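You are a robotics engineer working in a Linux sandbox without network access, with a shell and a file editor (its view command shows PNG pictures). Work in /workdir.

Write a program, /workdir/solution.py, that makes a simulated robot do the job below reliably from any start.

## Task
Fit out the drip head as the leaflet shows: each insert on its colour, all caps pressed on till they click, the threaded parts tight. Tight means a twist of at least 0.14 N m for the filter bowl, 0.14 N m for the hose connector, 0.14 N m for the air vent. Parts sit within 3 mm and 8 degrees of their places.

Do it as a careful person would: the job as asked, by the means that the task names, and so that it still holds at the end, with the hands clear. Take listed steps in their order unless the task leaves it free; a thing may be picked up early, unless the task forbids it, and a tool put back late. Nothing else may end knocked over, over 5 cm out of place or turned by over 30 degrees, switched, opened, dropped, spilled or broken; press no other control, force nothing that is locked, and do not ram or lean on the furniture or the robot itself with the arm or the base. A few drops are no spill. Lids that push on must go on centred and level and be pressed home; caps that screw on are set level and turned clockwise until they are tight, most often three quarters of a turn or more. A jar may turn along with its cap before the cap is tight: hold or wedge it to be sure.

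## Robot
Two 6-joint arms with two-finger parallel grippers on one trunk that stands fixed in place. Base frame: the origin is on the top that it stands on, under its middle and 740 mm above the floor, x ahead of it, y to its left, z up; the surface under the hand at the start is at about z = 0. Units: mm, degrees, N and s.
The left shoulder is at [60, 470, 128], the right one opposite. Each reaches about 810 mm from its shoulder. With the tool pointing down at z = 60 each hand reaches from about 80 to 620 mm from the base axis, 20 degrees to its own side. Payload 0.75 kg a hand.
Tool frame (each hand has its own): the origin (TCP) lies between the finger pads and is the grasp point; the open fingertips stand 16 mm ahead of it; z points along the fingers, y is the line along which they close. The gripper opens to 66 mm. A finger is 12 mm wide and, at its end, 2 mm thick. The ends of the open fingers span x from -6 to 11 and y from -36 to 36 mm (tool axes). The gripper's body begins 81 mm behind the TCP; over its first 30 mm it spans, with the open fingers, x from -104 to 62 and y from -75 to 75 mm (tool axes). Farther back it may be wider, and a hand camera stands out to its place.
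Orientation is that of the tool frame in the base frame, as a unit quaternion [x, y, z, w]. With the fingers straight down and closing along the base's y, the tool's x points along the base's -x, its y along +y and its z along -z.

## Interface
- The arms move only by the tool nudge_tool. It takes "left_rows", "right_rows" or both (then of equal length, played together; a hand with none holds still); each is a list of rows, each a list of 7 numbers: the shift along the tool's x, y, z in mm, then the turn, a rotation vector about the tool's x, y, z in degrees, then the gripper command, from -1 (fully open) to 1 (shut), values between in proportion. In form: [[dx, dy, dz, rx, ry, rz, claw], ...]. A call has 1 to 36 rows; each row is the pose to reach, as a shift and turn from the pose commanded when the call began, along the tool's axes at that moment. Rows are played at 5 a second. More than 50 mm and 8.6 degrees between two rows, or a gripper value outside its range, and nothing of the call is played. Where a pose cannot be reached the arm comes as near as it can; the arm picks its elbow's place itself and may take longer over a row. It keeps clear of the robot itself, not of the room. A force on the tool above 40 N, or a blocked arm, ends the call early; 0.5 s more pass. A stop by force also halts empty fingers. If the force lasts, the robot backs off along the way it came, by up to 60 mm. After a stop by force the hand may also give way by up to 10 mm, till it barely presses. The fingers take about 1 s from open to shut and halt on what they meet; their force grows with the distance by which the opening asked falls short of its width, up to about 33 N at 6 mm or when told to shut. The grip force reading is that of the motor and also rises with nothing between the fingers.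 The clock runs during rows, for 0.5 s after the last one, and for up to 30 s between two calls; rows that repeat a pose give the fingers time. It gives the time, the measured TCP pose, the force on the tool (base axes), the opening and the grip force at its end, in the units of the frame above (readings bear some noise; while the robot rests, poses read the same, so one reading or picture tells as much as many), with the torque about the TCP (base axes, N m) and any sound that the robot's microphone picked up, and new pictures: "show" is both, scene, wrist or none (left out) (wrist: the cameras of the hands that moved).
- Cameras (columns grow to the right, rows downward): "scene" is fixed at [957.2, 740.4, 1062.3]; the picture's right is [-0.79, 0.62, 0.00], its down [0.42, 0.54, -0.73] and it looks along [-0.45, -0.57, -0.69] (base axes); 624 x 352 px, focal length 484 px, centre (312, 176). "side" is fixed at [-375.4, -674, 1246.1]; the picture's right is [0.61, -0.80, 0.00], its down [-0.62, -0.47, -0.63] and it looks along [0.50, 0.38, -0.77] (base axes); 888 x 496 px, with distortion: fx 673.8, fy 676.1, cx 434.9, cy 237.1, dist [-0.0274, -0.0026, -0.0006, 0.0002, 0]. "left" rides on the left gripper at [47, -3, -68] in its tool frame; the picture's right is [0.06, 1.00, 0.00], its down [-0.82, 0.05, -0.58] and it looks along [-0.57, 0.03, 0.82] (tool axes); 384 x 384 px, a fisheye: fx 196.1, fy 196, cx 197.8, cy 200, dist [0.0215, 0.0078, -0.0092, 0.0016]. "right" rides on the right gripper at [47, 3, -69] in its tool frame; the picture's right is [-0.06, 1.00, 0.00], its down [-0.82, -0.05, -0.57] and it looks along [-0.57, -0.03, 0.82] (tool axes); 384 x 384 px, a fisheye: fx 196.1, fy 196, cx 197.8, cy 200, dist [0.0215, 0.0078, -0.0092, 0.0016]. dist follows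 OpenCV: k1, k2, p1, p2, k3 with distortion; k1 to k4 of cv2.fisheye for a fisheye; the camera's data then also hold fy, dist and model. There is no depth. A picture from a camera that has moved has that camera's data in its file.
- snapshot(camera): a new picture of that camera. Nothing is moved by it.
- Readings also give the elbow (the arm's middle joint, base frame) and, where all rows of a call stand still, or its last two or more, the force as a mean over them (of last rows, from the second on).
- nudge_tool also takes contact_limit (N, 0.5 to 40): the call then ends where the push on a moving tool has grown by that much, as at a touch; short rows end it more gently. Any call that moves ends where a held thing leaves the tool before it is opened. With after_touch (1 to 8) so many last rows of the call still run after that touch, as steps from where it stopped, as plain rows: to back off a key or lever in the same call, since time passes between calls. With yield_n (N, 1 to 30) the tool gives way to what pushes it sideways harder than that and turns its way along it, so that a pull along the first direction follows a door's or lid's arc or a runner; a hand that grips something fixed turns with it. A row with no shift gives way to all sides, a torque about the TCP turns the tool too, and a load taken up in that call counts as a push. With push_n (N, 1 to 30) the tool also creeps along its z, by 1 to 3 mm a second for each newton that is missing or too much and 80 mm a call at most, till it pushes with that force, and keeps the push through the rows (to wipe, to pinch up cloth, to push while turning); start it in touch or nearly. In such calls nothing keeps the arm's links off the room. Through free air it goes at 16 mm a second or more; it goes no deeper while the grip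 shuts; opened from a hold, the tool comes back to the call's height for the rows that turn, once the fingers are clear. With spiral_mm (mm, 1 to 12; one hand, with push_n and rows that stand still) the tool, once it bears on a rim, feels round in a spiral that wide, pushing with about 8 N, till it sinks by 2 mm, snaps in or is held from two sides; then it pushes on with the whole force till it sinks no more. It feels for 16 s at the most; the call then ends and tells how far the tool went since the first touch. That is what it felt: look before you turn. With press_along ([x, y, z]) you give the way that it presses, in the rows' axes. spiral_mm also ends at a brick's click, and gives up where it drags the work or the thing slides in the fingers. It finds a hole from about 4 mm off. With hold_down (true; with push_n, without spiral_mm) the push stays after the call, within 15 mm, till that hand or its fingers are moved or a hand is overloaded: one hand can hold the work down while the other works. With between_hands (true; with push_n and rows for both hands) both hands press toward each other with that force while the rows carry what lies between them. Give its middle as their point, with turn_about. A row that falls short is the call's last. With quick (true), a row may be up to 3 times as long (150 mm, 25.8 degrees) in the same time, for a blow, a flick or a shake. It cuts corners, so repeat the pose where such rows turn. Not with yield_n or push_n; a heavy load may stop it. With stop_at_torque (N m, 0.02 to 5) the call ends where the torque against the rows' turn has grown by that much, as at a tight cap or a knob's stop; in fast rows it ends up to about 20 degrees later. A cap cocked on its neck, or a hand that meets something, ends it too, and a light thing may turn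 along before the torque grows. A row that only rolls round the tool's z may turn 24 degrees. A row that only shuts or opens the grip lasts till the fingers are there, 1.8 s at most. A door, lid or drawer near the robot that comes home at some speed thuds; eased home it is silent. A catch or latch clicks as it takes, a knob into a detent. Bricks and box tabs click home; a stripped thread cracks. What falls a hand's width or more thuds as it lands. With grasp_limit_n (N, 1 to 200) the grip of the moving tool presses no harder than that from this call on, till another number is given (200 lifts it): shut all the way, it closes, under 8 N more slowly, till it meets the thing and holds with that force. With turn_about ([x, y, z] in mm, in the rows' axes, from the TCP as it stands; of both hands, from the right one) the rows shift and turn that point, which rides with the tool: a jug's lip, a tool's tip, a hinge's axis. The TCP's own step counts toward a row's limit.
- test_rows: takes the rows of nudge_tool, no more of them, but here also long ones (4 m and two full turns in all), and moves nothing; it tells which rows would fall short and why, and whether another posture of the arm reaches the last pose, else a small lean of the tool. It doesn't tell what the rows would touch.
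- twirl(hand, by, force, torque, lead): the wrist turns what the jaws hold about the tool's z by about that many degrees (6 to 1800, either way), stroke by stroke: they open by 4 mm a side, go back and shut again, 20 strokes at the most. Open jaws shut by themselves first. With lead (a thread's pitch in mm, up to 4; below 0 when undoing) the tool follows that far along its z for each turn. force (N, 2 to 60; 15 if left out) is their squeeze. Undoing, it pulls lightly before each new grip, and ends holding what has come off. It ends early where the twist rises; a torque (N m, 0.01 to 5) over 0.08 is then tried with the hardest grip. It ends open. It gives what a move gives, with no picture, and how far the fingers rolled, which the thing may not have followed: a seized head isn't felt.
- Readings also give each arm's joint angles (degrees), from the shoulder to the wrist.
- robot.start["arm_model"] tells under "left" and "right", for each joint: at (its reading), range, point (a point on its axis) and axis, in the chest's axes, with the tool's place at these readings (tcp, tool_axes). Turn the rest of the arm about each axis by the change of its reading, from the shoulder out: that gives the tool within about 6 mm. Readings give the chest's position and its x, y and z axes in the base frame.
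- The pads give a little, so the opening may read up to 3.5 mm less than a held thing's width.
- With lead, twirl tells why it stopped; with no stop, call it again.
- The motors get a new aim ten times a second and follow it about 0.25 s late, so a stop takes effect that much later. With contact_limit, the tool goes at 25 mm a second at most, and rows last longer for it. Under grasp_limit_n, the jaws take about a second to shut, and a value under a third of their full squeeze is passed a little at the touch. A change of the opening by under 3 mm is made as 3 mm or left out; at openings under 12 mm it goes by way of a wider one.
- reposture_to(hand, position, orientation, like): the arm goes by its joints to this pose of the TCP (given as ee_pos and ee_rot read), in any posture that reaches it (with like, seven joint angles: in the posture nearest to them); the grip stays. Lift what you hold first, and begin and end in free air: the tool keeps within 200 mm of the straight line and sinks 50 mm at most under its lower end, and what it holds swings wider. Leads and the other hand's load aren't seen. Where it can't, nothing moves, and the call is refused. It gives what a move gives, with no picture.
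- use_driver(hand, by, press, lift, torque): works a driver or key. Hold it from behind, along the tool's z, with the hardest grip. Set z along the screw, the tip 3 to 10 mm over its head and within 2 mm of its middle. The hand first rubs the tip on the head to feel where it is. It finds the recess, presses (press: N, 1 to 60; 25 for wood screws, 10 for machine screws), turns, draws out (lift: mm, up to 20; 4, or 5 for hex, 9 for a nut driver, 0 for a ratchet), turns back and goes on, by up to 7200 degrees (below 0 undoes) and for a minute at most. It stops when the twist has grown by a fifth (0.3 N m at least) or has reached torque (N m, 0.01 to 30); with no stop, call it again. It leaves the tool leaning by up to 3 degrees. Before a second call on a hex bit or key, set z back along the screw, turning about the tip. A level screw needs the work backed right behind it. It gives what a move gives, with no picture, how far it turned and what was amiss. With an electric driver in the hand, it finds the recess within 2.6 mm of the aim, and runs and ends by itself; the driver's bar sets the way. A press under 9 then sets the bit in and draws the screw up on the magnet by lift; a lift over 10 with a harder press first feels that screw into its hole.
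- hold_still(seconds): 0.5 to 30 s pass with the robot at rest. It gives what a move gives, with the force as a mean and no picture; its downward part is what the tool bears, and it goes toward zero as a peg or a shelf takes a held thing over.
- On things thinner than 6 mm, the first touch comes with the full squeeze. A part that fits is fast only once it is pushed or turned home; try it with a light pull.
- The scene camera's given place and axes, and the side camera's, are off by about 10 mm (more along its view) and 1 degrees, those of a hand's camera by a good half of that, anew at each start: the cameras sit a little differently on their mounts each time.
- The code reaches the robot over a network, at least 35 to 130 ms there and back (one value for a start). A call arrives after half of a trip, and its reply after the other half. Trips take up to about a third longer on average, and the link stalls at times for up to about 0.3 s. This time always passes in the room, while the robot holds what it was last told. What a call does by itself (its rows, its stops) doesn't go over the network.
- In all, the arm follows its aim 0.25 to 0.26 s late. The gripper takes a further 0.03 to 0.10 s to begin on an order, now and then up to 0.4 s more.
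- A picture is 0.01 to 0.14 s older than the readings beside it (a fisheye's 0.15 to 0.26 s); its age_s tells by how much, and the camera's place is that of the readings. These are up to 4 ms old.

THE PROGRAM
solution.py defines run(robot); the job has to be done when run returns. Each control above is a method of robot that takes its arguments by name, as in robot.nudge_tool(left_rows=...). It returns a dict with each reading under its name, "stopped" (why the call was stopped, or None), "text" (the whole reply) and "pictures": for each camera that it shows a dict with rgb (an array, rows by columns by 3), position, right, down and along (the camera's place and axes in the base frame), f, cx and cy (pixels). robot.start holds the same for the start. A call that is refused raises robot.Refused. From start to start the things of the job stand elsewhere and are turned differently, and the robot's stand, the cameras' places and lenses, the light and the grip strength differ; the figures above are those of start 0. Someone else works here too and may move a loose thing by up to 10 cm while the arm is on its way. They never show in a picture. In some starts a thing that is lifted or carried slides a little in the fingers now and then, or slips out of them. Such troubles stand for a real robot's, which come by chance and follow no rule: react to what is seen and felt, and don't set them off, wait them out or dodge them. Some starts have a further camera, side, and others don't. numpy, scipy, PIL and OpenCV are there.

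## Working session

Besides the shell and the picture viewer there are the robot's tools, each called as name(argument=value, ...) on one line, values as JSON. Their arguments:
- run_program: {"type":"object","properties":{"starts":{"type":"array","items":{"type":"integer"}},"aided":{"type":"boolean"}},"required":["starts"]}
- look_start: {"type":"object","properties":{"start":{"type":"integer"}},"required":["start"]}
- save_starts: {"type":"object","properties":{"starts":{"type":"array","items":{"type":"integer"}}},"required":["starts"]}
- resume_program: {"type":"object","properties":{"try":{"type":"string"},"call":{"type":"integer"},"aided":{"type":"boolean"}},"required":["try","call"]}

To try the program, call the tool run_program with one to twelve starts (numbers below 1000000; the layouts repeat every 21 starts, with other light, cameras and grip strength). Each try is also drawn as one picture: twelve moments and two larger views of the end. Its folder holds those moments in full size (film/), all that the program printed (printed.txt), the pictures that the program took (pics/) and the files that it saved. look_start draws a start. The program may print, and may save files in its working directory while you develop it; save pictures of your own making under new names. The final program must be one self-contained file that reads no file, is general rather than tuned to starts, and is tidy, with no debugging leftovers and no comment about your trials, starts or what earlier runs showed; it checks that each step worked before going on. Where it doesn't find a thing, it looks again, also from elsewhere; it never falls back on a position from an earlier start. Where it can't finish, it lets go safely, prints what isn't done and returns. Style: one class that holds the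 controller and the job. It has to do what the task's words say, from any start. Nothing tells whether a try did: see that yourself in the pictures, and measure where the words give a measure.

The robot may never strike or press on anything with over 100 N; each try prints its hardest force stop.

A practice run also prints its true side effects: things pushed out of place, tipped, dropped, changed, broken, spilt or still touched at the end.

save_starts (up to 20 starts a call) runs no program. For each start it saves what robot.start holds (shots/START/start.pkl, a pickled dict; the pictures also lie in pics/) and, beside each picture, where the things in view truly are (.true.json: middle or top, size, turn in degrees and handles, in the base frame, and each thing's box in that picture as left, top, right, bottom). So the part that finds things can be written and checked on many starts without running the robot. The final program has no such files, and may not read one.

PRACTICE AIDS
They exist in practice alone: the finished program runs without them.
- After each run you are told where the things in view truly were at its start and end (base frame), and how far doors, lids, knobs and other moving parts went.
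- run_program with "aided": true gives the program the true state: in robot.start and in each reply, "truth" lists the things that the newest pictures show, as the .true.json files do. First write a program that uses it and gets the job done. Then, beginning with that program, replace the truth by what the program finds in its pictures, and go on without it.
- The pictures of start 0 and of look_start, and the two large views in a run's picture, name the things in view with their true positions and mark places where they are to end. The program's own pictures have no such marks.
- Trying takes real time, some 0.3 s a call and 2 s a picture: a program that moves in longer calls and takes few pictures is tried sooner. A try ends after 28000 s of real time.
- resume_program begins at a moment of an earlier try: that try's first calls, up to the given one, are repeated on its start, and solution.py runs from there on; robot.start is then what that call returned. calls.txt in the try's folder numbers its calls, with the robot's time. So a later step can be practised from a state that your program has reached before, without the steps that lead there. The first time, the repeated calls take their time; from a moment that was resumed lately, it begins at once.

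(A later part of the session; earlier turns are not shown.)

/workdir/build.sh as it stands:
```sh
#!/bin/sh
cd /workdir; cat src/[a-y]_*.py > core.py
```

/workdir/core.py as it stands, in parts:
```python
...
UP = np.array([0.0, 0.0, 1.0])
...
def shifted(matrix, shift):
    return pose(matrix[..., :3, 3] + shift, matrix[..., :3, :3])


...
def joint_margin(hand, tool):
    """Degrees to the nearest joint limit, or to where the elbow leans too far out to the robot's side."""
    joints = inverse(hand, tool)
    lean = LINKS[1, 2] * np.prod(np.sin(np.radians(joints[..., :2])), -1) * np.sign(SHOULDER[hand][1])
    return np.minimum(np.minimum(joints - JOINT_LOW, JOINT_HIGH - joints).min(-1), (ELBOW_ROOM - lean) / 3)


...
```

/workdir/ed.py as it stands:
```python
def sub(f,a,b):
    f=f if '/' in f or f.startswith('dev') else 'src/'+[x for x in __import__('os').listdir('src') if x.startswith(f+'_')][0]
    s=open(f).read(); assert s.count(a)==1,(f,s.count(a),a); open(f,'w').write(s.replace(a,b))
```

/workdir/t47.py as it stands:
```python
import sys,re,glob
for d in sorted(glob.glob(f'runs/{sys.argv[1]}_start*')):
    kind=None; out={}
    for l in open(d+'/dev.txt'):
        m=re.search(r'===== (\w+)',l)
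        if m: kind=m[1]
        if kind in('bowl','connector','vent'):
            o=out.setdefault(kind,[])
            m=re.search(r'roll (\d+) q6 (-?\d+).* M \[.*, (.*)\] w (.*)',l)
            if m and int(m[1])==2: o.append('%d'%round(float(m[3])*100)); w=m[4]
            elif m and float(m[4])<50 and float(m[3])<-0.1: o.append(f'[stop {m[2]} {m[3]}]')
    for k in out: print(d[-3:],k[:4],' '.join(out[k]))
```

```bash
cd /workdir && cat src/e_parts.py src/f_plan.py
```

```text
    # ------------------------------------------------------------------ finding the parts

    def head_masks(self, view):
        """The pixels of the head's coloured rings and fitted parts, and those of the whole head."""
        rings, whole = np.zeros((2, *view.free.shape), bool)
        for x, y, *cylinder in self.head_solids():
            mask = whole if cylinder[3] in ("grey", "thread") else rings
            mask |= silhouette(view, self.head @ pose((x, y, 0)), [cylinder])
        for corners in HEAD_BOXES:
            whole |= shadow(view, carry(self.head, np.stack(np.meshgrid(*np.transpose(corners)), -1).reshape(-1, 3)))
        return grown(rings, 3), grown(rings | whole, 4)

    def boxes(self):
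        """The flat-topped things on the table, each with the frame in which it is given."""
        return ([(self.head, box) for box in (*HEAD_BOXES, BOARD) if self.head is not None]
                + [(self.rack, RACK_PLATE)] * (self.rack is not None))

    def floor_at(self, spot):
        """The height of what lies under this spot."""
        return max([0.0] + [box[1][2] for frame, box in self.boxes() if box_gap(frame, box, (*spot[:2], 0)) < 0])

    def spot_rack(self, view):
        """Notes the rack's pose if the view shows its pattern of dark holes in wooden collars."""
        grid = level_grid(view, 22, 2.0, 120)
        pixels = pixels_of(view, grid)
        light = cv2.GaussianBlur(np.log(sample(view.image[..., 1], pixels) + 20), (0, 0), 0.6)
        wooden = sample(view.tints["wood"] * view.free, pixels)
        ring = [(round(4.4 * np.cos(a)), round(4.4 * np.sin(a))) for a in np.arange(8) * np.pi / 4]
        holes = np.min([np.roll(light, at, (0, 1)) * np.roll(wooden, at, (0, 1)) for at in ring], 0) - light
        holes = cv2.dilate(np.clip(holes / 0.25, 0, 1), np.ones((2, 2), np.uint8)) + 0.1 * np.clip(holes, 0, 1)
        support, rack = best_placement(grid, [(x, y, holes) for x, y, *_ in RACK_COLLARS], range(0, 180, 2))
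        if support > 4.6:
            self.rack = rack

    def survey(self, hand, turned=0):
        """Looks over this hand's side of the table and round the head."""
        side = np.sign(SHOULDER[hand][1])
        points = [SHOULDER[hand] * (1, 1, 0) + reach * axis_turn(2, -side * (angle + turned))[:, 0] for angle, reach in
                  ((28, 450), (4, 450), (2, 290), (4, 165), (50, 160), (92, 200), (86, 400), (64, 420), (55, 290), (28, 300))]
        points += [carry(self.head, (105, y, 0)) for y in ((-110, 0) if side < 0 else (220, 100))]
        for point in points:
            view = self.look_at(hand, point, 240 - turned, side * turned)
            if view:
                self.take_stock(view)

    def take_stock(self, view):
        """Adds what a view shows to the list of loose parts and to the map; gives the parts that it showed."""
        self.spot_rack(view)
        rings, head = self.head_masks(view)
        eye, shown = view.camera[:3, 3], []
        for seen in self.spot_parts(view, rings, head):
            gaps = [np.linalg.norm((middle(seen) - middle(part))[:2]) / (1 if part.kind == seen.kind else 0.6)
                    for part in self.parts]
            weight = seen.score ** 2 * (200 / seen.distance) ** 2 * ((eye - middle(seen))[2] / seen.distance) ** 3
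            if gaps and min(gaps) < 22:
                part = self.parts[int(np.argmin(gaps))]
            else:
                part = Record(kind=seen.kind, votes=0.0, quality=0.0, failures=0, examined=False)
                self.parts.append(part)
            if part.kind != seen.kind:
                part.votes -= weight
                if part.votes > 0:
                    continue
                part.kind, part.votes, part.quality, part.examined = seen.kind, 0.0, 0.0, False
            part.votes = min(part.votes + weight, 1.5)
            if (weight > 0.2 and min(gaps) > 8) if part.examined else weight > 0.7 * part.quality:
                part.pose, part.quality, part.examined = seen.pose, weight, False
            shown.append(part)
        plain = (view.free > 0) & ~head
        for part in self.parts:
            area = silhouette(view, part.pose, SHAPES[part.kind])
            ray = middle(part) - eye
            if (not among(part, shown) and angle_between(ray, -UP) < 45 and area.any()
                    and plain[grown(area, 3)].all() and view.tints["wood"][area].mean() > 0.8):
                part.votes -= 0.6 * (200 / np.linalg.norm(ray)) ** 2
        self.parts = [part for part in self.parts if part.votes > 0]
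        self.map_table(view)
        return shown

    def map_table(self, view):
        wood = cv2.erode((view.tints["wood"] * view.free).astype(np.float32), np.ones((3, 3), np.uint8))
        self.wood_seen |= ((sample(wood, pixels_of(view, self.cells)) > 0.9)
                           & (angle_between(self.cells - view.camera[:3, 3], -UP) < 58))

    def raise_walls(self):
        """Takes all that is not the table's top for a wall: a leaning one ahead, like the leaflet, an upright one beside."""
        cells = self.cells
        table = self.wood_seen | (box_gap(self.head, BOARD, cells) < 10)
        for x, y, radius in ([(*c[:2], c[2] + 35) for c in STANDS]
                             + [(*middle(p)[:2], GRIPS[p.kind][1] / 2 + 10) for p in self.parts if p.votes > 0.3]):
            table |= np.hypot(cells[..., 0] - x, cells[..., 1] - y) < radius
        table = cv2.morphologyEx(table.astype(np.uint8), cv2.MORPH_OPEN, np.ones((7, 7), np.uint8))
        labels = cv2.connectedComponents(table, connectivity=4)[1]
        table = labels == labels[tuple(((self.head[:3, 3] - MAP_CORNER) / MAP_CELL).astype(int)[:2])]
        wall = cv2.morphologyEx((~table & (cells[..., 0] > 60)).astype(np.uint8), cv2.MORPH_OPEN, np.ones((13, 13), np.uint8))
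        inside, outside = (cv2.distanceTransform(m, cv2.DIST_L2, 5) * MAP_CELL for m in (wall, 1 - wall))
        self.walls, self.table = outside - inside, table

    def spot_parts(self, view, rings, head):
        """The loose parts that this view shows, each with the resting pose that best explains its patch of colour."""
        red, grey, found = view.tints["red"] & ~rings, view.tints["grey"] & ~head & ~grown(view.tints["blue"], 2), []
        free = view.free > 0
        for patch in self.patches(view, red | grey, head):
            if 0.1 < red[patch].mean() < 0.5 and (part := self.explain(view, patch, ("screen",), (90,))) and part.score > 0.55:
                found.append(part)
                free &= ~grown(patch, 3)
        masks = [(view.tints[tint] & ~rings, kinds, 0.5) for tint, kinds in KINDS_BY_TINT.items() if tint != "grey"]
        for mask, kinds, least in masks + [(grey, None, 0.5), (self.bulges(view, grey), None, 0.72)]:
            for patch in self.patches(view, free & mask, head):
                part = self.explain(view, patch, kinds or self.grey_kinds(view, patch))
                if part and part.score > least:
                    found.append(part)
        return found

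    @staticmethod
    def bulges(view, mask):
        """What sticks out from patches that run out of the picture, like a cap seen against the edge of an arm's base."""
        radius = 20 * view.lens["f"] / max(view.camera[2, 3] - 25, 60)
        solid = (mask | (view.free == 0)).astype(np.uint8)
        labels = cv2.connectedComponents(solid)[1]
        narrow = (cv2.distanceTransform(solid, cv2.DIST_L2, 5) < radius).astype(np.uint8)
        return (labels == labels[0, 0]) & (cv2.distanceTransform(narrow, cv2.DIST_L2, 5) > radius + 1)

    def grey_kinds(self, view, patch):
        """What a grey patch may be: a clear cap is about as light as the table, the black parts only in their sheen."""
        red, core = view.image[..., 0] + 8, ~grown(~patch, 2)
        lightness = np.percentile(red[core if core.any() else patch], 20) / np.median(red[grown(patch, 9) & ~grown(patch, 2)])
        clear = lightness > 0.6 and self.wanted("cap") > 0
        return ("cap",) * int(clear) + ("blank", "bowl") * int(lightness < 0.68 or not clear)

    @staticmethod
    def patches(view, mask, head):
        """The mask's patches that are wholly in view and have the table's wood round them."""
        hidden = grown(view.free == 0, 1)
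        mask = cv2.morphologyEx((mask & (view.free > 0)).astype(np.uint8), cv2.MORPH_OPEN, np.ones((3, 3), np.uint8))
        for contour in cv2.findContours(mask, cv2.RETR_EXTERNAL, cv2.CHAIN_APPROX_NONE)[0]:
            patch = cv2.drawContours(np.zeros_like(mask), [contour], 0, 1, -1) > 0
            if 20 < patch.sum() < 30000 and not (patch & hidden).any():
                around = grown(patch, 6) & ~grown(patch, 3) & ~head & ~hidden
                if not around.any() or view.tints["wood"][around].mean() > 0.45:
                    yield patch

    def explain(self, view, patch, kinds, tips=(0, 90)):
        """The part and resting pose whose outline overlaps the patch best."""
        centre, area, best = np.argwhere(patch).mean(0)[::-1], patch.sum(), None
        rough = on_level(view, centre, 15)
        if np.linalg.norm(rough - view.camera[:3, 3]) > 450 or angle_between(rough - view.camera[:3, 3], -UP) > 52:
            return None
        for kind in kinds:
            guesses = [(0, 0, shapes[kind]) for shapes in (SHAPES, TINTED) if kind in shapes and 0 in tips]
            for tip, heading, shape in guesses + [(90, heading, SHAPES[kind]) for heading in headings(kind, 15)]:
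                spot = rough
                for _ in range(3):
                    body = resting(kind, spot, self.floor_at(spot), tip, heading)
                    tinted = carry(body, balance(shape) * UP)
                    spot = spot + on_level(view, centre, tinted[2]) - tinted
                drawn = silhouette(view, body, shape)
                common = np.count_nonzero(drawn & patch)
                score = common / (np.count_nonzero(drawn) + area - common) - (0.1 if kind in INSERTS else 0.13) * (tip > 0)
                if best is None or score > best.score:
                    best = Record(kind=kind, pose=body, score=score, distance=np.linalg.norm(spot - view.camera[:3, 3]))
        return best

    def sight_part(self, view, kind, body, spread, reaches, axes, least=0.4):
        """Fits a part's outline in the picture, from a pose in the base frame; None if it is not there.

        The spread is how far that pose may be off, along and about the given axes.
        """
        solids = placed(SHAPES[kind])
        colours = np.array([c[5] for c in solids] + ["none"])

        def edges(body, reach):
            eye = np.linalg.inv(body)[:3, 3]
            points, tangents, _ = edge_points(eye, solids, spacing=1.3)
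            pixels, normals = image_normals(view.lens, body, points, tangents)
            sides = [cast(eye, unproject(view.lens, pixels + s * normals) @ body[:3, :3], solids) for s in (0.3, -0.3)]
            contrasts = np.subtract(*(sample(view.image, pixels + s * (reach + 0.5) * normals) for s in (1, -1)))
            keep = ((colours[sides[0][1]] != colours[sides[1][1]]) & (sample(view.beyond_hand, pixels) > 0.99)
                    & (np.abs(np.sum(unit(points - eye) * tangents, 1)) < 0.985))
            return points[keep], pixels[keep], normals[keep], contrasts[keep]

        pivot = pose((0, 0, GRIPS[kind][0]), body[:3, :3].T @ axes)
        fit = track(view, np.linalg.inv(view.camera) @ body, edges, spread, reaches, pivot)
        fit.pose = view.camera @ fit.pose
        return fit if fit.count >= 15 and fit.share > least else None

    # ------------------------------------------------------------------ planning

    def clearance(self, tools, opening, ignored=None, carried=None):
        """For each tool pose, the room between the hand (with what it carries) and the nearest obstacle."""
        points, room = hand_points(opening)
        if carried is not None:
            points, room = np.vstack([points, carried[:3, 3]]), np.r_[room, GRIPS[ignored.kind][1] / 2]
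        points = np.einsum("nij,pj->npi", tools[:, :3, :3], points) + tools[:, None, :3, 3]
        solids = list(STANDS)
        for part in self.parts:
            if part is not ignored:
                length, radius = SHAPES[part.kind][-1][2], max(c[0] for c in SHAPES[part.kind])
                if tip_of(part.pose) != 90:
                    solids.append((*middle(part)[:2], radius, 0, max(part.pose[2, 3], carry(part.pose, length * UP)[2])))
                else:
                    solids += [(x, y, radius + 1, 0, z + radius) for x, y, z in carry(part.pose, np.outer((0.1, 0.5, 0.9), length * UP))]
        gaps = [points[..., 2] + 5 * (room == 0)]
        if self.head is not None:
            solids += [(*carry(self.head, (x, y, 0))[:2], radius, 0, z1) for x, y, radius, _, z1, _ in self.head_solids()]
        if self.rack is not None:
            solids += [(*carry(self.rack, (x, y, 0))[:2], *rest) for x, y, *rest in RACK_COLLARS]
        gaps += [box_gap(frame, box, points) for frame, box in self.boxes()]
        if self.walls is not None:
            cells = np.clip((points - MAP_CORNER)[..., :2] / MAP_CELL, 0, np.subtract(MAP_SIZE, 1))
            lean = np.radians(np.where(np.abs(points[..., 1]) < SHOULDER["left"][1], 25, 0))
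            gaps.append(sample(self.walls, cells[..., ::-1]) * np.cos(lean) + points[..., 2] * np.sin(lean) - 5)
        low, high = points.min((0, 1)), points.max((0, 1))
        for x, y, radius, _, top in solids:
            if np.all(np.maximum(low - (x, y, top), (x, y, 0) - high) < (radius + 60, radius + 60, 60)):
                beside, above = np.hypot(points[..., 0] - x, points[..., 1] - y) - radius, points[..., 2] - top
                gaps.append(np.where((beside > 0) & (above > 0), np.hypot(beside, above), np.maximum(beside, above)))
        return (np.min(gaps, 0) - room).min(1)

    def best_tool(self, hand, part, bodies, hold, opening):
        """The cost, pose and room of the best tool that has the part, at one of these poses, in this hold."""
        tools = np.concatenate([spun(body, np.arange(0, 360, 10.0)) for body in bodies]) @ np.linalg.inv(hold)
        tools = tools[(np.abs(tools[:, 2, 1]) < 0.12) & (tools[:, 2, 2] < -0.45)]
        margin = np.minimum(joint_margin(hand, tools), joint_margin(hand, shifted(tools, 55 * UP)))
        tools, margin = tools[margin > 4], margin[margin > 4]
        if not len(tools):
            return np.inf, None, None
        joints, room = inverse(hand, tools), self.clearance(tools, opening, part)
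        cost = (np.where(room < -2, np.inf, 0.25 * np.maximum(8 - room, 0) ** 2) + 0.01 * np.maximum(25 - margin, 0) ** 2
                + 0.015 * stretch(hand, shifted(tools, 55 * UP)) ** 2 + np.abs(joints[:, 5]) / 120 + np.abs(joints[:, 3]) / 40
                + 1.5 * part.failures * self.chance.random(len(tools)))
        return cost.min(), tools[cost.argmin()], room[cost.argmin()]

    def ways_to_take(self, part, start, slants):
        """For each hand and slant, the best way to take the part from this pose."""
        kind, bodies, ways = part.kind, [start], []
        length, (height, width) = SHAPES[kind][-1][2], GRIPS[kind]
        if kind in REVERSIBLE:
            bodies.append(start @ pose(length * UP, axis_turn(1, 180)))
        for hand in HANDS:
            for slant in slants:
                options = []
                for higher, spare, extra in ((0, 16, 0), (0, 9, 2), (min(5, length - height - 3), 9, 5)):
                    hold = nominal_hold(kind, slant, height + higher if abs(slant) < 65 else max(length - height, length / 3))
                    cost, tool, room = self.best_tool(hand, part, bodies, hold, width + spare)
                    options.append(Record(cost=cost + extra + abs(abs(slant) - abs(slants[0])) / 12, hand=hand, hold=hold,
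                                          pick=tool, room=room, opening=width + spare))
                    if cost < 4 or tool is None:
                        break
                ways.append(min(options, key=lambda way: way.cost))
        return [way for way in ways if way.cost < np.inf]

    def moves_to(self, part, ways, goal):
        """The best of these ways to put the part at the goal, as a list of one move or none."""
        moves = []
        for way in sorted(ways, key=lambda way: way.cost):
            if not moves or way.cost < moves[0].cost:
                cost, tool, _ = self.best_tool(way.hand, part, [goal], way.hold, GRIPS[part.kind][1] + 8)
                if way.cost + cost < (moves[0].cost if moves else np.inf):
                    moves = [Record(**{**vars(way), "cost": way.cost + cost, "goal": goal, "body": tool @ way.hold})]
        return moves

    def first_moves(self, part, start, seat, spots, relays):
        """The first moves of chains that take a part from a pose to its seat, by way of free spots if need be."""
        tip, moves = tip_of(start), []
        if tip == 0:
            moves = self.moves_to(part, self.ways_to_take(part, start, (0,) if part.kind in THREADED else SLANTS[0, 0]), seat)
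        for next_tip in (0, 90)[:relays]:
            if (tip, next_tip) not in SLANTS or any(move.cost < 15 + tip / 5 for move in moves):
                continue
            ways = self.ways_to_take(part, start, SLANTS[tip, next_tip])
            for spot in spots:
                for heading in range(0, 360, 60 if next_tip else 360):
                    for move in self.moves_to(part, ways, resting(part.kind, spot, 0, next_tip, heading)):
                        later = self.first_moves(part, move.goal, seat, [spot], next_tip // 90)
                        move.cost += 6 + min([other.cost for other in later], default=np.inf)
                        moves += [move] if move.cost < np.inf else []
                if len(moves) > 4:
                    break
        return moves

    def plan(self, part, seat):
        moves = self.first_moves(part, part.pose, seat, self.free_spots(part, seat), 2)
        if not moves:
            raise self.Setback(f"there is no safe way to move the {part.kind} part")
        return min(moves, key=lambda move: move.cost)

    def stroke(self, hand, body, hold, width):
        """The longest free clockwise turn of the hand round a threaded part: the part's pose at its start, and its angle."""
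        bodies = spun(body, np.arange(0, 360, 5.0))
        bodies = bodies[np.argsort(inverse(hand, bodies @ np.linalg.inv(hold))[:, 5])]
        tools = bodies @ np.linalg.inv(hold)
        room = np.where(joint_margin(hand, tools) > 0, self.clearance(tools, width + 9), -np.inf)
        runs = np.flatnonzero(np.diff(np.r_[0, room > min(5, room.max() - 4), 0])).reshape(-1, 2)
        if not len(runs):
            raise self.Setback(f"the {hand} hand has no room to turn")
        first, end = runs[np.diff(runs).argmax()]
        return bodies[first], 5.0 * max(1, end - first - 1)

    def free_spots(self, part, seat, count=30):
        """Roomy spots on the table, the handiest first."""
        taken = ~self.table | np.any([box_gap(frame, box, self.cells) < 0 for frame, box in self.boxes()], 0)
        for x, y, radius in [c[:3] for c in STANDS] + [(*middle(p)[:2], 20) for p in self.parts if p is not part]:
            taken |= np.hypot(self.cells[..., 0] - x, self.cells[..., 1] - y) < radius
        room = cv2.distanceTransform((~taken).astype(np.uint8), cv2.DIST_L2, 5) * MAP_CELL
        detour = sum(np.linalg.norm(self.cells - end, axis=-1) for end in (middle(part), seat[:3, 3]))
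        merit, spots = np.where(room > 40, np.minimum(room, 80) - detour / 12, -np.inf), []
        while len(spots) < count and merit.max() > -np.inf:
            spots.append(self.cells[np.unravel_index(merit.argmax(), MAP_SIZE)])
            merit[np.linalg.norm(self.cells - spots[-1], axis=-1) < 60] = -np.inf
        return spots
```

```bash
cd /workdir && cat src/g_hands.py src/h_job.py
```

```text
    # ------------------------------------------------------------------ picking up

    def inspect(self, point, distance=190):
        """Takes stock of what lies round a point, with the nearer free hand that gets there; gives the view."""
        for hand in sorted(HANDS, key=lambda hand: np.linalg.norm(SHOULDER[hand] - point)):
            for swing in (self.chance.uniform(-40, 40), 0, 70, -70):
                view = not self.arms[hand].held and self.look_at(hand, point, distance, swing)
                if view:
                    self.take_stock(view)
                    return view

    def locate(self, view, part, guesses, reaches=(8, 6, 4, 3, 2, 2)):
        """Measures a loose part's pose by its outline, from the best of these guesses; False if the view doesn't show it."""
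        fits = []
        for guess in guesses:
            if tip_of(guess) == 90:
                spread, axes = (4, 4, 1.2, 4 if part.kind in DIPS else 0.01, 0.01, 10), level_axes(guess[:3, 2])
            else:
                spread, axes = (4, 4, 1.2, 0.01, 0.01, 0.01), np.eye(3)
            fit = self.sight_part(view, part.kind, guess, spread, reaches, axes)
            if fit and self.tinted_share(view, part.kind, fit.pose) > 0.3:
                merit = fit.share + 0.15 * (guess is guesses[0] and part.kind in INSERTS)
                if part.kind == "cap" and tip_of(guess):
                    merit += 0.4 * self.tinted_share(view, "cap", fit.pose, SHAPES["cap"][-1:]) - 0.15
                fits.append((merit, fit.pose))
        if fits:
            part.pose, part.quality, part.votes = max(fits, key=lambda fit: fit[0])[1], 2.0, 1.5
        return bool(fits)

    def examine(self, view, part, *guesses):
        """Finds out how a part rests, and which way round; only a view from above settles that."""
        kind, spot = part.kind, middle(part)
        floor = self.floor_at(spot)
        guesses = ([*guesses, part.pose] + [resting(kind, spot, floor, tip) for tip in (0, 180)[:1 + (kind == "bowl")]]
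                   + [resting(kind, spot, floor, 90, heading) for heading in headings(kind, 30)])
        found = self.locate(view, part, guesses)
        part.examined = found and angle_between(spot - view.camera[:3, 3], -UP) < 25
        if tip_of(part.pose) == 90:
            self.upset.add(kind)
        elif found and kind == "blank":
            part.pose = resting(kind, middle(part), floor, 180 * (kind in self.upset and self.unevenness(view, part) > 0.3))
        return found

    @staticmethod
    def unevenness(view, part):
        """How unevenly lit the upper end of a standing part is: a hollow has shade in it."""
        radius, _, length, _ = SHAPES[part.kind][-1]
        disc = np.vstack([share * radius * axis_turn(2, np.arange(0, 360, 15))[:, :, 0] for share in (0.3, 0.6, 0.75)])
        pixels = pixels_of(view, carry(part.pose, disc + length * UP * (tip_of(part.pose) == 0)))
        return np.ptp(np.percentile(np.log(sample(view.image[..., 1], pixels) + 10), (10, 90)))

    @staticmethod
    def tinted_share(view, kind, body, shape=None):
        """How much of a part at this pose, or of this piece of its shape, shows the tint of its kind."""
        shape = shape or TINTED.get(kind, SHAPES[kind])
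        tint = next(tint for tint, kinds in KINDS_BY_TINT.items() if kind in kinds)
        area = silhouette(view, body, shape) & (view.free > 0)
        return view.tints[tint][area].mean() if area.any() else 0.0

    def pick(self, part, move):
        """Takes a part between the fingertips and lifts it, correcting the aim on the way down."""
        hand, arm, kind, planned = move.hand, self.arms[move.hand], part.kind, part.pose
        self.park(HANDS[hand == "left"])
        arm.local = np.eye(4)
        hover = max(40, 75 - carry(move.pick, PINCH)[2])
        view = self.travel(hand, self.raised(hand, move.pick, move.pick[2, 3] + hover), move.opening, look=True)
        part.quality = 0.0
        self.take_stock(view)
        if not (among(part, self.parts) and part.kind == kind
                and (part.examined and self.locate(view, part, [part.pose]) or self.examine(view, part, planned))):
            raise self.missing(part, "is not where it was seen")
        tool = displacement(kind, planned, part.pose) @ move.pick
        change = unstep(np.linalg.inv(move.pick) @ tool)
        if (np.linalg.norm(carry(tool, PINCH) - carry(move.pick, PINCH)) > 12 or np.linalg.norm(change[3:]) > 15
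                or joint_margin(hand, tool) < 1 or self.clearance(tool[None], move.opening, part)[0] < min(move.room - 2, 1)):
            raise self.Setback(f"the {kind} part has to be taken another way")
        if not self.locate(self.go(hand, shifted(tool, 15 * UP), stride=10, look=True), part, [part.pose], (4, 3, 2, 2)):
            raise self.missing(part, "is no longer under the hand")
        if not self.seize(part, move, displacement(kind, planned, part.pose) @ move.pick, hover + 5):
            raise self.missing(part, "was not between the fingers")

    def missing(self, part, how):
        """The setback of a part that is missing; what is known of it is now in doubt."""
        part.votes, part.quality, part.examined = min(part.votes, 0.3), 0.0, False
        return self.Setback(f"the {part.kind} part {how}")

    def seize(self, part, move, tool, rise):
        """Goes down to this tool pose, shuts the fingers and lifts the part; False if they find none."""
        hand, arm, kind = move.hand, self.arms[move.hand], part.kind
        self.descend(hand, tool, free=True)
        if np.linalg.norm(carry(self.tool(hand), PINCH) - carry(tool, PINCH)) > 4.5:
            raise self.Setback(f"the fingers did not get down round the {kind} part")
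        self.grip(hand, 0)
        if not self.grips(hand, kind):
            self.grip(hand, move.opening)
            return False
        self.parts = [other for other in self.parts if other is not part]
        arm.held, arm.hold = part, pinched(np.linalg.inv(self.tool(hand)) @ tool @ move.hold)
        self.measure_hold(self.go(hand, self.raised(hand, tool, tool[2, 3] + rise), stride=12, look=True), 1.0)
        return True

    def retake(self, part, seat):
        """Feels for a part that may have dropped onto its own seat, and puts it aside if it is there."""
        for way in sorted(self.ways_to_take(part, shifted(seat, 4 * UP), (0,)), key=lambda way: way.cost)[:1]:
            self.park(HANDS[way.hand == "left"])
            self.sight_head(self.travel(way.hand, self.raised(way.hand, way.pick, way.pick[2, 3] + 45), way.opening, look=True))
            self.seize(part, way, way.pick, 60)
            self.free_hand(way.hand)

    def grips(self, hand, kind):
        """Whether the opening is that of fingers shut on a part of this kind."""
        return -4.5 < self.width(hand) - GRIPS[kind][1] < 2.5

    def measure_hold(self, view, doubt):
        """Measures how the part sits in the fingers: about as before, unless a slip explains the picture better."""
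        arm, tool = self.arms[view.hand], self.tool(view.hand)
        if not self.grips(view.hand, arm.held.kind):
            raise self.Setback(f"the {arm.held.kind} part has slipped in the {view.hand} hand")
        along = 0.15 if arm.held.kind == "cap" else 0.7
        same, slipped = (self.sight_part(view, arm.held.kind, tool @ arm.hold, spread, reaches, tool[:3, :3], least)
                         for spread, reaches, least in ((doubt * np.array([1, 0.5, along, 0.7, 1.5, 0.01]), (4, 3, 2, 2), 0.25),
                                                        ((2.5, 0.4, 4, 0.7, 8, 0.01), (10, 8, 6, 4, 3, 2, 2), 0.4)))
        fit = slipped if slipped and slipped.count > 1.3 * (same.count if same else 0) else same
        if fit:
            arm.hold = np.linalg.inv(tool) @ fit.pose
        return fit

    # ------------------------------------------------------------------ putting down

    def descend(self, hand, goal, stride=3.5, **options):
        """Goes down in even steps, which the joints follow best, and sideways to the goal's line at the first of them."""
        drop = self.tool(hand)[2, 3] - goal[2, 3]
        count = int(max(1, round(abs(drop) / stride)))
        reply = self.play(hand, shifted(goal, np.linspace(drop, 0, count + 1)[1:, None] * UP), **options)
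        if reply["stopped"]:
            raise self.Setback(f"the {hand} hand was stopped: {reply['stopped']}")
        return reply

    def foot(self, hand):
        return (self.tool(hand) @ self.arms[hand].hold)[:3, 3]

    def holding(self, hand, body, height):
        """The tool pose that has the held part at this pose, but with its foot at this height."""
        return shifted(body, (height - body[2, 3]) * UP) @ np.linalg.inv(self.arms[hand].hold)

    def release(self, hand):
        """Takes the push off, opens the fingers a little and rises; gives the view from there."""
        arm, tool = self.arms[hand], self.tool(hand)
        self.play(hand, [tool])
        self.grip(hand, self.width(hand) + 10)
        arm.held = arm.hold = None
        return self.go(hand, self.raised(hand, tool, tool[2, 3] + 45), stride=10, look=True)

    def set_down(self, hand, body):
        """Puts the held part on a free spot of the table."""
        part = self.arms[hand].held
        view = self.travel(hand, self.holding(hand, body, body[2, 3] + 25), look=True)
        if self.grips(hand, part.kind):
            self.measure_hold(view, 0.4)
        self.descend(hand, self.holding(hand, body, body[2, 3] + 4), free=True)
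        self.descend(hand, self.holding(hand, body, body[2, 3] - 2.5))
        part.pose, part.quality, part.examined = shifted(body, (self.foot(hand) - body[:3, 3]) * (1, 1, 0)), 0.5, False
        self.parts.append(part)
        self.take_stock(self.release(hand))

    def enter(self, hand, body):
        """Lowers the held part into, or over, its place on the head; if it lands on the rim, aims afresh."""
        kind = self.arms[hand].held.kind
        entry = ENTRY[kind]
        hover = max(entry + 17, {"cap": 82, "bowl": 108}.get(kind, 0))
        view = self.travel(hand, self.holding(hand, body, hover), look=True)
        for trial in range(8):
            self.sight_head(view)
            self.measure_hold(view, 0.4 if trial == 0 else 1.0)
            if kind in THREADED and angle_between(self.arms[hand].hold[:3, 2], -UP) > 5:
                raise self.Setback(f"the {kind} part sits too crooked in the fingers to be turned")
            aim = shifted(body, 1.2 * (trial > 1) * axis_turn(2, 150 * trial)[:, 0])
            self.descend(hand, self.holding(hand, aim, entry + 4), free=True)
            self.descend(hand, self.holding(hand, aim, entry - 7))
            if not self.grips(hand, kind):
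                raise self.Setback(f"the {kind} part has slipped in the {hand} hand")
            if self.foot(hand)[2] < entry - 2.7:
                return
            view = self.go(hand, self.holding(hand, body, hover), stride=6, look=True)
        raise self.Setback(f"the {kind} part would not go into its place")

    def press(self, hand, body, force):
        """Pushes the held part straight down toward its home, following it if it has slid up between the fingers."""
        home = HOME[self.arms[hand].held.kind]
        height = np.clip(self.foot(hand)[2] - 1, home - 7, home)
        self.play(hand, [self.holding(hand, body, height)] * 5, push=np.linspace(0, force, 5))

    def install(self, hand, body):
        """Puts the held part home on the head and lets go; gives the view from above it."""
        arm, clicks = self.arms[hand], self.clicks
        kind = arm.held.kind
        if kind in THREADED:
            body, span = self.stroke(hand, body, arm.hold, GRIPS[kind][1])
            self.enter(hand, body)
            self.screw(hand, body, span)
            return self.release(hand)
        self.enter(hand, body)
        self.descend(hand, self.holding(hand, body, HOME[kind]))
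        if kind in ("cap", "blank"):
            for force in (12, 18, 24, 28):
                if self.clicks == clicks:
                    self.press(hand, body, force)
            if self.clicks == clicks:
                raise self.Setback(f"the {kind} part did not click")
        elif self.foot(hand)[2] > HOME[kind] + 2.5:
            self.press(hand, body, 8)
        return self.release(hand)

    # ------------------------------------------------------------------ screwing

    def screw(self, hand, body, span):
        """Turns the held part clockwise, stroke by stroke, till it runs home, and tightens it."""
        kind, turned = self.arms[hand].held.kind, 0.0
        start = min(self.foot(hand)[2], HOME[kind] + 3 * PITCH)
        for stroke in range(int(6 * 360 / span) + 2):
            before = self.joints(hand)[5]
            reply = self.roll(hand, span, 10 if turned + span < 2.8 * 360 else 7, stop_at_torque=0.15)
            turned += self.joints(hand)[5] - before
            if reply["stopped"] and stroke == 0:
                self.roll(hand, -turned, 10)
                raise self.Setback(f"the {kind} part sits cocked on its thread")
            body = shifted(body, (max(HOME[kind], start - PITCH * turned / 360) - body[2, 3]) * UP)
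            if (reply["stopped"] or turned > 3.5 * 360) and self.tighten(hand, body):
                return
            span = self.regrip(hand, body, *GRIPS[kind])
            self.play(hand, [self.tool(hand)], push=3)
        self.release(hand)
        raise self.Setback(f"the {kind} part did not get tight")

    def regrip(self, hand, body, height, width):
        """Opens, rolls back and takes the part on its thread anew; gives the angle by which it can then be turned."""
        arm = self.arms[hand]
        kind, tool = arm.held.kind, self.tool(hand)
        hold = nominal_hold(kind, 0, height)
        body, span = self.stroke(hand, body, hold, width)
        goal = body @ np.linalg.inv(hold)
        above = max(goal[2, 3], body[2, 3] + GRIPS[kind][0] + PINCH[2]) + 7
        self.play(hand, [tool])
        self.grip(hand, self.width(hand) + 9)
        part, arm.held, arm.hold = arm.held, None, None
        self.go(hand, shifted(tool, (above - tool[2, 3]) * UP), stride=8)
        self.roll(hand, inverse(hand, goal)[5] - arm.offsets[5] - self.joints(hand)[5], 24)
        self.descend(hand, goal, free=True, opening=width + 9)
        self.grip(hand, 0)
        if abs(self.width(hand) - width + 1) > 4:
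            self.release(hand)
            raise self.Setback(f"the fingers did not close on the {kind} part")
        arm.held, arm.hold = part, hold
        return span

    def tighten(self, hand, body):
        """Twists the part by small steps, with the firmest grip that it offers; tells whether it took the torque."""
        torques = [0.0]
        for _ in range(4):
            span = self.regrip(hand, body, *TIGHTENING_GRIPS[self.arms[hand].held.kind])
            for _ in range(int(min(span, 34) / 1.7)):
                torques.append(self.roll(hand, 1.7, 2, rest=3)[hand + "_moment"][2])
                if min(torques[-2:]) > HARD_STOP or torques[-1] > 1.25 * HARD_STOP:
                    return True
            if len(torques) > 12 and np.median(torques[-8:]) < RUNNING:
                return False
        return len(torques) > 12 and np.median(torques[-12:]) > TIGHT

    # ------------------------------------------------------------------ the job

    def get_ready(self):
        for hand in HANDS:
            self.measure_mount(self.view(hand, self.robot.start))
        self.find_head()
        for hand in HANDS:
            self.calibrate_arm(hand)
        for hand in HANDS[::-1]:
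            self.survey(hand)
        self.raise_walls()

    def wanted(self, kind):
        """How many parts of this kind are still to be fitted."""
        return sum(step[0] == kind for step in STEPS[len(self.fitted):])

    def loose(self, kind):
        return [part for part in self.parts if part.kind == kind and self.on_table(part)]

    @staticmethod
    def doubtful(part):
        return not part.examined and (part.quality < 0.25 or tip_of(part.pose) > 0)

    def choose(self, kind):
        """The loose part of this kind that is surest to be there; None if further surveys show none either."""
        for turned in (0, 12, -12, 24, -24):
            for hand in HANDS[::-1] if turned else ():
                self.survey(hand, turned)
            for part in sorted(self.loose(kind), key=lambda part: part.failures / 3 - min(part.votes, 0.6) + tip_of(part.pose) / 300):
                if self.doubtful(part) and among(part, self.parts):
                    part.quality = 0.0
                    view = self.inspect(middle(part), 170)
                    if not (view and self.examine(view, part) or part.quality):
                        self.parts = [other for other in self.parts if other is not part]
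                if among(part, self.parts) and part.kind == kind:
                    return part

    def search(self, part, seat):
        """Looks round where a part was last, till as many of its kind are known as are still to be fitted."""
        spot = middle(part) * (1, 1, 0)
        for reach, heading in [(0, 0)] + [(140, heading) for heading in (0, 120, 240, 60, 180, 300)]:
            self.inspect(spot + reach * axis_turn(2, heading)[:, 0], 230)
            if not (reach or self.all_known(part.kind)) and np.linalg.norm((spot - seat[:3, 3])[:2]) < 25:
                self.retake(part, seat)
            if self.all_known(part.kind):
                return

    def all_known(self, kind):
        return sum(part.votes > 0.2 for part in self.loose(kind)) >= self.wanted(kind)

    def on_table(self, part):
        cell = np.clip((middle(part) - MAP_CORNER)[:2] / MAP_CELL, 0, np.subtract(MAP_SIZE, 1)).round().astype(int)
        return grown(self.table, 5)[tuple(cell)]

    def seated(self, view, kind, seat):
        """Whether the view shows an insert or the screen standing at its seat."""
        top = SHAPES[kind][-1]
        return self.tinted_share(view, kind, seat, [(top[0] - 1, max(top[1], 23), top[2] - 1, top[3])]) > 0.6

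    def fit(self, kind, spot):
        """Brings one part to its seat on the head."""
        seat, part, trouble = self.head @ pose((*spot, HOME[kind])), None, None
        for _ in range(20):
            try:
                if trouble:
                    self.recover(part, seat)
                    trouble = None
                if not among(part, self.parts) or part.kind != kind or self.doubtful(part) or part.failures > 2:
                    part = self.choose(kind)
                if part is None:
                    break
                move = self.plan(part, seat)
                self.pick(part, move)
                if move.goal is not seat:
                    self.set_down(move.hand, move.body)
                    continue
                view = self.install(move.hand, move.body)
                if kind in REVERSIBLE and not self.seated(view, kind, seat):
                    part.pose = seat
                    raise self.Setback(f"the {kind} part is not at its seat")
                self.fitted.append(Record(kind=kind, seat=(*spot, HOME[kind])))
                return
            except self.Setback as setback:
                trouble = setback
        raise self.Setback(f"the {kind} part could not be fitted ({trouble or 'none was found'})")

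    def recover(self, part, seat):
        """Frees the hands after a setback, and looks for the part if it has gone astray."""
        for hand in HANDS:
            self.free_hand(hand)
        if part:
            part.failures += 1
            if not (among(part, self.parts) and part.quality):
                self.search(part, seat)

    def free_hand(self, hand):
        """Lifts the hand clear, and puts aside what it still holds."""
        arm, tool = self.arms[hand], self.tool(hand)
        if arm.held:
            arm.held.pose = tool @ arm.hold
            self.grip(hand, 0)
            if self.width(hand) < 2.5:
                self.upset.add(arm.held.kind)
                arm.held = arm.hold = None
        if tool[2, 3] < 110:
            self.go(hand, self.raised(hand, tool, max(tool[2, 3] + 40, 100)), stride=10)
        if arm.held:
            self.put_aside(hand)

    def put_aside(self, hand):
        """Stands or lays what the hand holds on the nearest free spot."""
        arm = self.arms[hand]
        part, way = arm.held, Record(cost=0.0, hand=hand, hold=arm.hold)
        for tip in (0, 90):
            for spot in self.free_spots(part, part.pose):
                for heading in range(0, 360, 60 if tip else 360):
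                    for move in self.moves_to(part, [way], resting(part.kind, spot, 0, tip, heading)):
                        return self.set_down(hand, move.body)
        raise self.Setback(f"there is no place to put the {part.kind} part down")

    def run(self):
        try:
            self.get_ready()
            for kind, spot in STEPS:
                self.fit(kind, spot)
        except self.Setback as setback:
            print(f"Stopped: {setback}.")
            print("Not fitted:", ", ".join(kind for kind, _ in STEPS[len(self.fitted):]))
        for hand in HANDS:
            for action in (self.free_hand, self.park):
                with suppress(self.Setback):
                    action(hand)
```

```bash
cd /workdir && cp -r src src_bak_018 && cat t55.py && cat t31.py && cat dev.py && cat rep.sh
```

```text
from offline import *
import sys
from multiprocessing import Pool
def full(run,n=None):
    L0=__import__('dev').readlog0(run)[0]; j=job(L0); f=sorted(glob.glob(f'runs/{run}/state_*.pkl'),key=lambda s:int(s.split('_')[-1][:-4]))
    d=pickle.load(open(f[0] if n is None else f'runs/{run}/state_{n}.pkl','rb'))
    for k in('head','sightings','fitted','parts','walls','table','rack','wood_seen','upset'): setattr(j,k,d[k])
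    for h in HANDS: j.arms[h].__dict__.update(d['arms'][h].__dict__)
    return j
def one(a):
    kind,x,y,tip,hd=a; j=J; p=Record(kind=kind,pose=resting(kind,np.array([x,y,0.]),j.floor_at((x,y)),tip,hd),failures=0,votes=1,quality=1,examined=True)
    j.parts=[p]; seat=j.head@pose((*dict(STEPS)[kind],HOME[kind]))
    try: return j.plan(p,seat).cost
    except j.Setback: return np.inf
if __name__=='__main__':
    J=full('018_start127'); kind,tip=sys.argv[1],int(sys.argv[2]); rng=np.random.default_rng(0); A=[]
    while len(A)<int(sys.argv[3]):
        P=np.array([rng.uniform(0,620),rng.uniform(-620,450),0])
        if J.table[tuple(((P-MAP_CORNER)/MAP_CELL).round().astype(int)[:2])] and sample(J.walls,((P-MAP_CORNER)[:2]/MAP_CELL)[::-1])>20 and box_gap(J.head,BOARD,P)>15 and all(np.hypot(*(P[:2]-c[:2]))>c[2]+17 for c in STANDS): A.append((kind,P[0],P[1],tip,rng.uniform(0,360)))
    t0=time.time()
    with Pool(2) as p: C=np.array(p.map(one,A))
    print(kind,tip,'fail',np.isinf(C).mean(),'cost>40',(C>40).mean(),'time',(time.time()-t0)/len(A)*2)
    im=np.repeat(np.where(J.table,230,150).astype(np.uint8)[...,None],3,2); im=cv2.resize(im,None,fx=3.5,fy=3.5,interpolation=0); f=lambda x,y:(int((y-MAP_CORNER[1])*.7),int((x-MAP_CORNER[0])*.7))
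    for c in STANDS: cv2.circle(im,f(*c[:2]),int(c[2]*.7),(0,0,0))
    for a,c in zip(A,C):
        d=17*np.array([np.cos(np.radians(a[4])),np.sin(np.radians(a[4]))])*(tip==90); col=(255,0,0) if np.isinf(c) else (255,160,0) if c>40 else (0,140,0)
        cv2.line(im,f(*(a[1:3]-d)),f(*(a[1:3]+d)),col,2); cv2.circle(im,f(*(a[1:3]+d)),3,col,-1)
    save('a',im)
from offline import *
import sys
runs=sys.argv[1:] or ['008_start13','008_start23','008_start9','008_start1']+[f'007_start{s}' for s in (0,6,10,11,15,19,20)]
for run in runs:
    j,L=restore(run)
    for v in views(j,L,'survey'): j.take_stock(v)
    j.raise_walls(); out=[]; t0=time.time()
    for kind,spot in STEPS:
        P=sorted([p for p in j.parts if p.kind==kind and j.on_table(p)],key=lambda p:-min(p.votes,.6)+tip_of(p.pose)/300)
        if not P: out.append(f'{kind}:NONE'); continue
        p=P[0]; seat=j.head@pose((*spot,HOME[kind])); txt=kind[:3]+':'
        try:
            for k in range(3):
                m=j.plan(p,seat); sl=np.degrees(np.arctan2(-m.hold[0,2],-m.hold[2,2]))
                txt+=f'{m.hand[0]}{sl:.0f}({m.cost:.0f})'
                if m.goal is seat: break
                p.pose=m.goal; txt+='>'
            if kind in THREADED: txt+='s%d/%d'%tuple(j.stroke(m.hand,m.body,nominal_hold(kind,0,G[kind][0]),G[kind][1])[1] for G in (GRIPS,TIGHTENING_GRIPS))
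        except j.Setback as e: txt+=f'FAIL{middle(p).round()}'
        out.append(txt); j.parts=[q for q in j.parts if q is not p]; p.seat=(*spot,HOME[kind]); j.fitted.append(p)
    print(run,round(time.time()-t0,1),' '.join(out))
"""Development harness: logs all calls, saves checkpoints."""
import pickle, time, os, traceback, copy
import numpy as np
np.set_printoptions(precision=2, suppress=True, linewidth=200)
def make(Base):
    class Dev(Base):
        def __init__(s, robot, resume=None):
            s.log = [('start', {}, pickle.load(open(os.path.dirname(resume) + '/log.pkl', 'rb'))[2] if resume else robot.start, '')]; s.tag = ''; s.n = 0; s.known = {}
            if resume: s.robot = robot; s.clicks = 0
            else: super().__init__(robot)
            if resume:
                d = pickle.load(open(resume, 'rb')); s.__dict__.update(d); s.reading = robot.start
                from core import forward, slack
                for h, a in s.arms.items():
                    if not hasattr(a, 'command'): q = s.joints(h); a.command = forward(h, q - slack(q)[0]); a.doubt = .9
            s.truth = robot.start.get('truth'); s.t0 = time.time(); s.lf = open('log.pkl', 'wb'); pickle.dump(s.log[0], s.lf)
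        def call(s, name, **k):
            r = super().call(name, **k); s.n += 1
            if 'truth' in r: s.truth = r['truth']
            st = {h: dict(offsets=a.offsets, mount=a.mount, local=a.local) for h, a in s.arms.items()}
            st['head'] = s.head; st['n'] = s.n
            pickle.dump((name, k, r, s.tag, st), s.lf); s.lf.flush()
            return r
        def checkpoint(s, name=''):
            d = {k: v for k, v in s.__dict__.items() if k not in ('robot', 'log', 'lf', 'reading')}
            pickle.dump(d, open(f'state_{s.n}.pkl', 'wb')); s.say('checkpoint', s.n, name)
        def say(s, *a):
            with open('dev.txt', 'a') as f: print(f"[{s.n} t{s.reading['clock']:.0f}]", *a, file=f)
    return Dev
def readlog(path):
    out = []
    with open(path, 'rb') as f:
        while True:
            try: out.append(pickle.load(f))
            except (EOFError, pickle.UnpicklingError): return out
def traced(Base):
    from core import tip_of, unstep, carry, middle, PINCH, angle_between, UP, HANDS
    class T(make(Base)):
        def call(s, name, **k):
            h = 'left' if 'left_rows' in k else 'right'; rows = k.get(h + '_rows')
            if rows and s.fuse is not None and s.arms[h].held and rows[-1][6] > .99:
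                if s.fuse > len(rows): s.fuse -= len(rows)
                elif s.foot(h)[2] < 53 and s.tool(h)[2, 3] > 60 and len(rows) < 6: s.fuse = None
                else:
                    claw = 1 - (s.width(h) + 7) / 33; n = s.fuse; s.fuse = None; s.dropped = s.arms[h].held.kind
                    super().call(name, **{h + '_rows': (rows[:n - 1] + [rows[n - 1][:6] + [claw]] + [rows[min(n, len(rows) - 1)][:6] + [claw]])[:36]})
                    r = dict(super().call(name, **{h + '_rows': [[0] * 6 + [1]]}, show='scene')); r['stopped'] = 'FAKE: a held thing left the tool'
                    p = s.foot(h); s.say('   ! DROP', s.dropped, 'in head frame', carry(np.linalg.inv(s.head), p).round(), [t for t in s.near(p, 200) if t[0][:3] in {'cap': 'cle', 'screen': 'fil', 'bowl': 'fil'}.get(s.dropped, s.dropped) and (t[2] > 5 or np.linalg.norm(np.array(t[1][:2]) - p[:2]) < 40)])
                    return r
            r = super().call(name, **k)
            extra = {x: r[x] for x in r if x in ('stopped', 'heard') and r[x] or 'reach' in x}
            if extra: s.say('   !', extra)
            return r
        def near(s, p, d=30):
            T = [t for t in (s.truth or []) if np.linalg.norm(np.array(t['centre'])[:2] - p[:2]) < d]
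            return [(t['name'][:9], t['centre'], t['tilt'], t['foot_top_z']) for t in T]
        def plan(s, part, seat):
            m = super().plan(part, seat)
            s.say('plan', part.kind, middle(part), 'tip', tip_of(part.pose), m.hand, 'slant', round(np.degrees(np.arctan2(-m.hold[0, 2], -m.hold[2, 2]))), 'cost', round(m.cost, 1), 'direct' if m.goal is seat else f'RELAY {m.goal[:3,3]}')
            return m
        def locate(s, view, part, *a, **k):
            old = part.pose; ok = super().locate(view, part, *a, **k); s.say('  locate', ok, part.pose[:3, 3], 'moved', (part.pose - old)[:3, 3]); return ok
        def measure_hold(s, view, *a):
            arm = s.arms[view.hand]; old = arm.hold; f = super().measure_hold(view, *a)
            s.say('  hold', arm.hold[:3, 3], arm.hold[:2, 2], 'd', (arm.hold - old)[:3, 3], f and (f.count, round(float(f.share), 2)), 'w', s.width(view.hand)); return f
        def sight_head(s, view, *a, **k):
            r = super().sight_head(view, *a, **k)
            if s.walls is not None: s.say('  head', r and (r.count, round(float(r.share), 2)), unstep(s.arms[view.hand].local))
            return r
        def state(s, hand, goal=None):
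            arm = s.arms[hand]; P = arm.hold[:3, 3] if arm.held else PINCH; t = s.tool(hand); out = ['z %.1f' % carry(t, P)[2]]
            if goal is not None: out += ['err', carry(t, P) - carry(goal, P), 'tilt %.1f' % angle_between(t[:3, 2], goal[:3, 2])]
            return out + ['F', s.reading[hand + '_force'], 'M', s.reading[hand + '_moment']]
        def descend(s, hand, goal, *a, **k):
            r = super().descend(hand, goal, *a, **k); s.say('  desc', *s.state(hand, goal)); return r
        def press(s, hand, body, force, *a, **k):
            r = super().press(hand, body, force, *a, **k); s.say('  press', force, r, *s.state(hand, s.holding(hand, body, body[2, 3]))); return r
        def release(s, hand, *a, **k):
            s.fuse = None; p = carry(s.tool(hand), PINCH); v = super().release(hand, *a, **k); s.say('  released', s.near(p)); return v
        def recover(s, *a, **k):
            import sys; s.say('SETBACK', sys._getframe(1).f_locals.get('trouble')); return super().recover(*a, **k)
        def retake(s, *a, **k):
            s.say('  retake'); return super().retake(*a, **k)
        def put_aside(s, *a, **k):
            s.say('  put_aside'); return super().put_aside(*a, **k)
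        DROP = 0.0; fuse = None
        def seize(s, part, move, *a, **k):
            if not hasattr(s, 'luck'): s.luck = np.random.default_rng(int(abs(s.head[0, 3]) * 1000))
            s.fuse = int(s.luck.integers(3, 36)) if s.luck.random() < s.DROP and part.kind != getattr(s, 'dropped', None) else None
            return super().seize(part, move, *a, **k)
        def screw(s, *a, **k):
            s.fuse = None; return super().screw(*a, **k)
        def fit(s, kind, spot, *a, **k):
            s.tag = kind; s.say('=====', kind, spot); r = super().fit(kind, spot, *a, **k); s.checkpoint(); return r
        def roll(s, hand, degrees, swing, *a, **k):
            r = super().roll(hand, degrees, swing, *a, **k)
            if degrees > 0: s.say('  roll %.0f q6 %.0f' % (degrees, s.joints(hand)[5]), *s.state(hand), 'w', s.width(hand))
            return r
        def seated(s, view, kind, seat):
            from core import SHAPES
            top = SHAPES[kind][-1]; s.say('  seated %.2f' % s.tinted_share(view, kind, seat, [(top[0] - 1, max(top[1], 23), top[2] - 1, top[3])])); return super().seated(view, kind, seat)
        def inspect(s, point, *a, **k):
            r = super().inspect(point, *a, **k); s.say('  inspect', point.round(), r is not None, [(p.kind, *middle(p).round().astype(int).tolist(), tip_of(p.pose), round(float(p.votes), 1)) for p in s.parts if np.linalg.norm((middle(p) - point)[:2]) < 60]); return r
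        def examine(s, view, part, *a):
            old = tip_of(part.pose); r = super().examine(view, part, *a)
            if old or tip_of(part.pose) or not r: s.say('  examine', part.kind, r, old, '->', tip_of(part.pose), part.pose[:3, 2], part.examined, s.near(middle(part)))
            return r
        def survey(s, hand, *a, **k):
            s.say('survey', hand, *a); return super().survey(hand, *a, **k)
        def run(s):
            try: super().run(); s.say('END', len(s.fitted))
            except Exception: s.say(traceback.format_exc()); s.say('END CRASH', len(s.fitted))
        def get_ready(s):
            s.tag = 'survey'; super().get_ready()
            for h, a in s.arms.items(): s.say(h, 'offs', a.offsets, (a.mount - a.given_mount)[:3, 3])
            s.say('head', unstep(s.head), [(p.kind, *middle(p).round().astype(int).tolist(), round(float(p.votes), 2)) for p in s.parts]); s.checkpoint()
    return T
def readlog0(run): return [pickle.load(open(f'/workdir/runs/{run}/log.pkl', 'rb'))[2]]
#!/bin/sh
for d in runs/$1_start*; do echo "## $d"; grep -v "heard': .\{0,3\}snap.\{0,3\}}\|torque grew" $d/dev.txt | grep "SETBACK\|END\| ! \|inspect\|survey\|RELAY\|Traceback\|Error" | sed -e 's/; the commanded pose is now the measured one//' | cut -c1-${2:-190}; done
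```

```bash
cd /workdir && python3 t47.py 018 | cut -c1-220 | head -60
```

```text
124 bowl [stop -62 -0.28] 36 30 26 28 33 49
124 conn 
125 bowl [stop -65 -0.24] 33 29 35 31 28 47
125 conn [stop -61 -0.2] 22 30 30 29 32 36 40 35 40 42
125 vent [stop -67 -0.23] 31 26 27 33 29 33 32 44 36 48
126 bowl [stop -64 -0.23] 26 30 27 32 26 51
126 conn [stop -68 -0.18] 27 28 31 28 33 51
126 vent [stop -71 -0.2] 28 26 30 25 34 33 26 47
130 bowl [stop -63 -0.26] 29 35 32 33 35 32 55
130 conn [stop -26 -0.16] 26 28 20 32 25 31 22 44 39
130 vent [stop -57 -0.3] 24 26 27 28 28 44 40
```

```bash
cd /workdir && python3 t55.py red 90 150 && python3 - <<'E'
from ed import sub
sub('f',"abs(slant) < 65 else","abs(slant) < 120 else")
sub('f',"margin = np.minimum(joint_margin(hand, tools), joint_margin(hand, shifted(tools, 55 * UP)))","margin = np.minimum(joint_margin(hand, tools) + 3, joint_margin(hand, shifted(tools, 55 * UP)))")
sub('g',"joint_margin(hand, tool) < 1 or","joint_margin(hand, tool) < 0 or")
sub('a',"(90, -90, 70, -70, 110, -110),","(90, -90, 70, -70, 110, -110, 62, -118),")
E
./build.sh; python3 t55.py red 90 150
```

```text
red 90 fail 0.02666666666666667 cost>40 0.02666666666666667 time 0.7882600243886312
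red 90 fail 0.02666666666666667 cost>40 0.02666666666666667 time 0.9246841462453207
```

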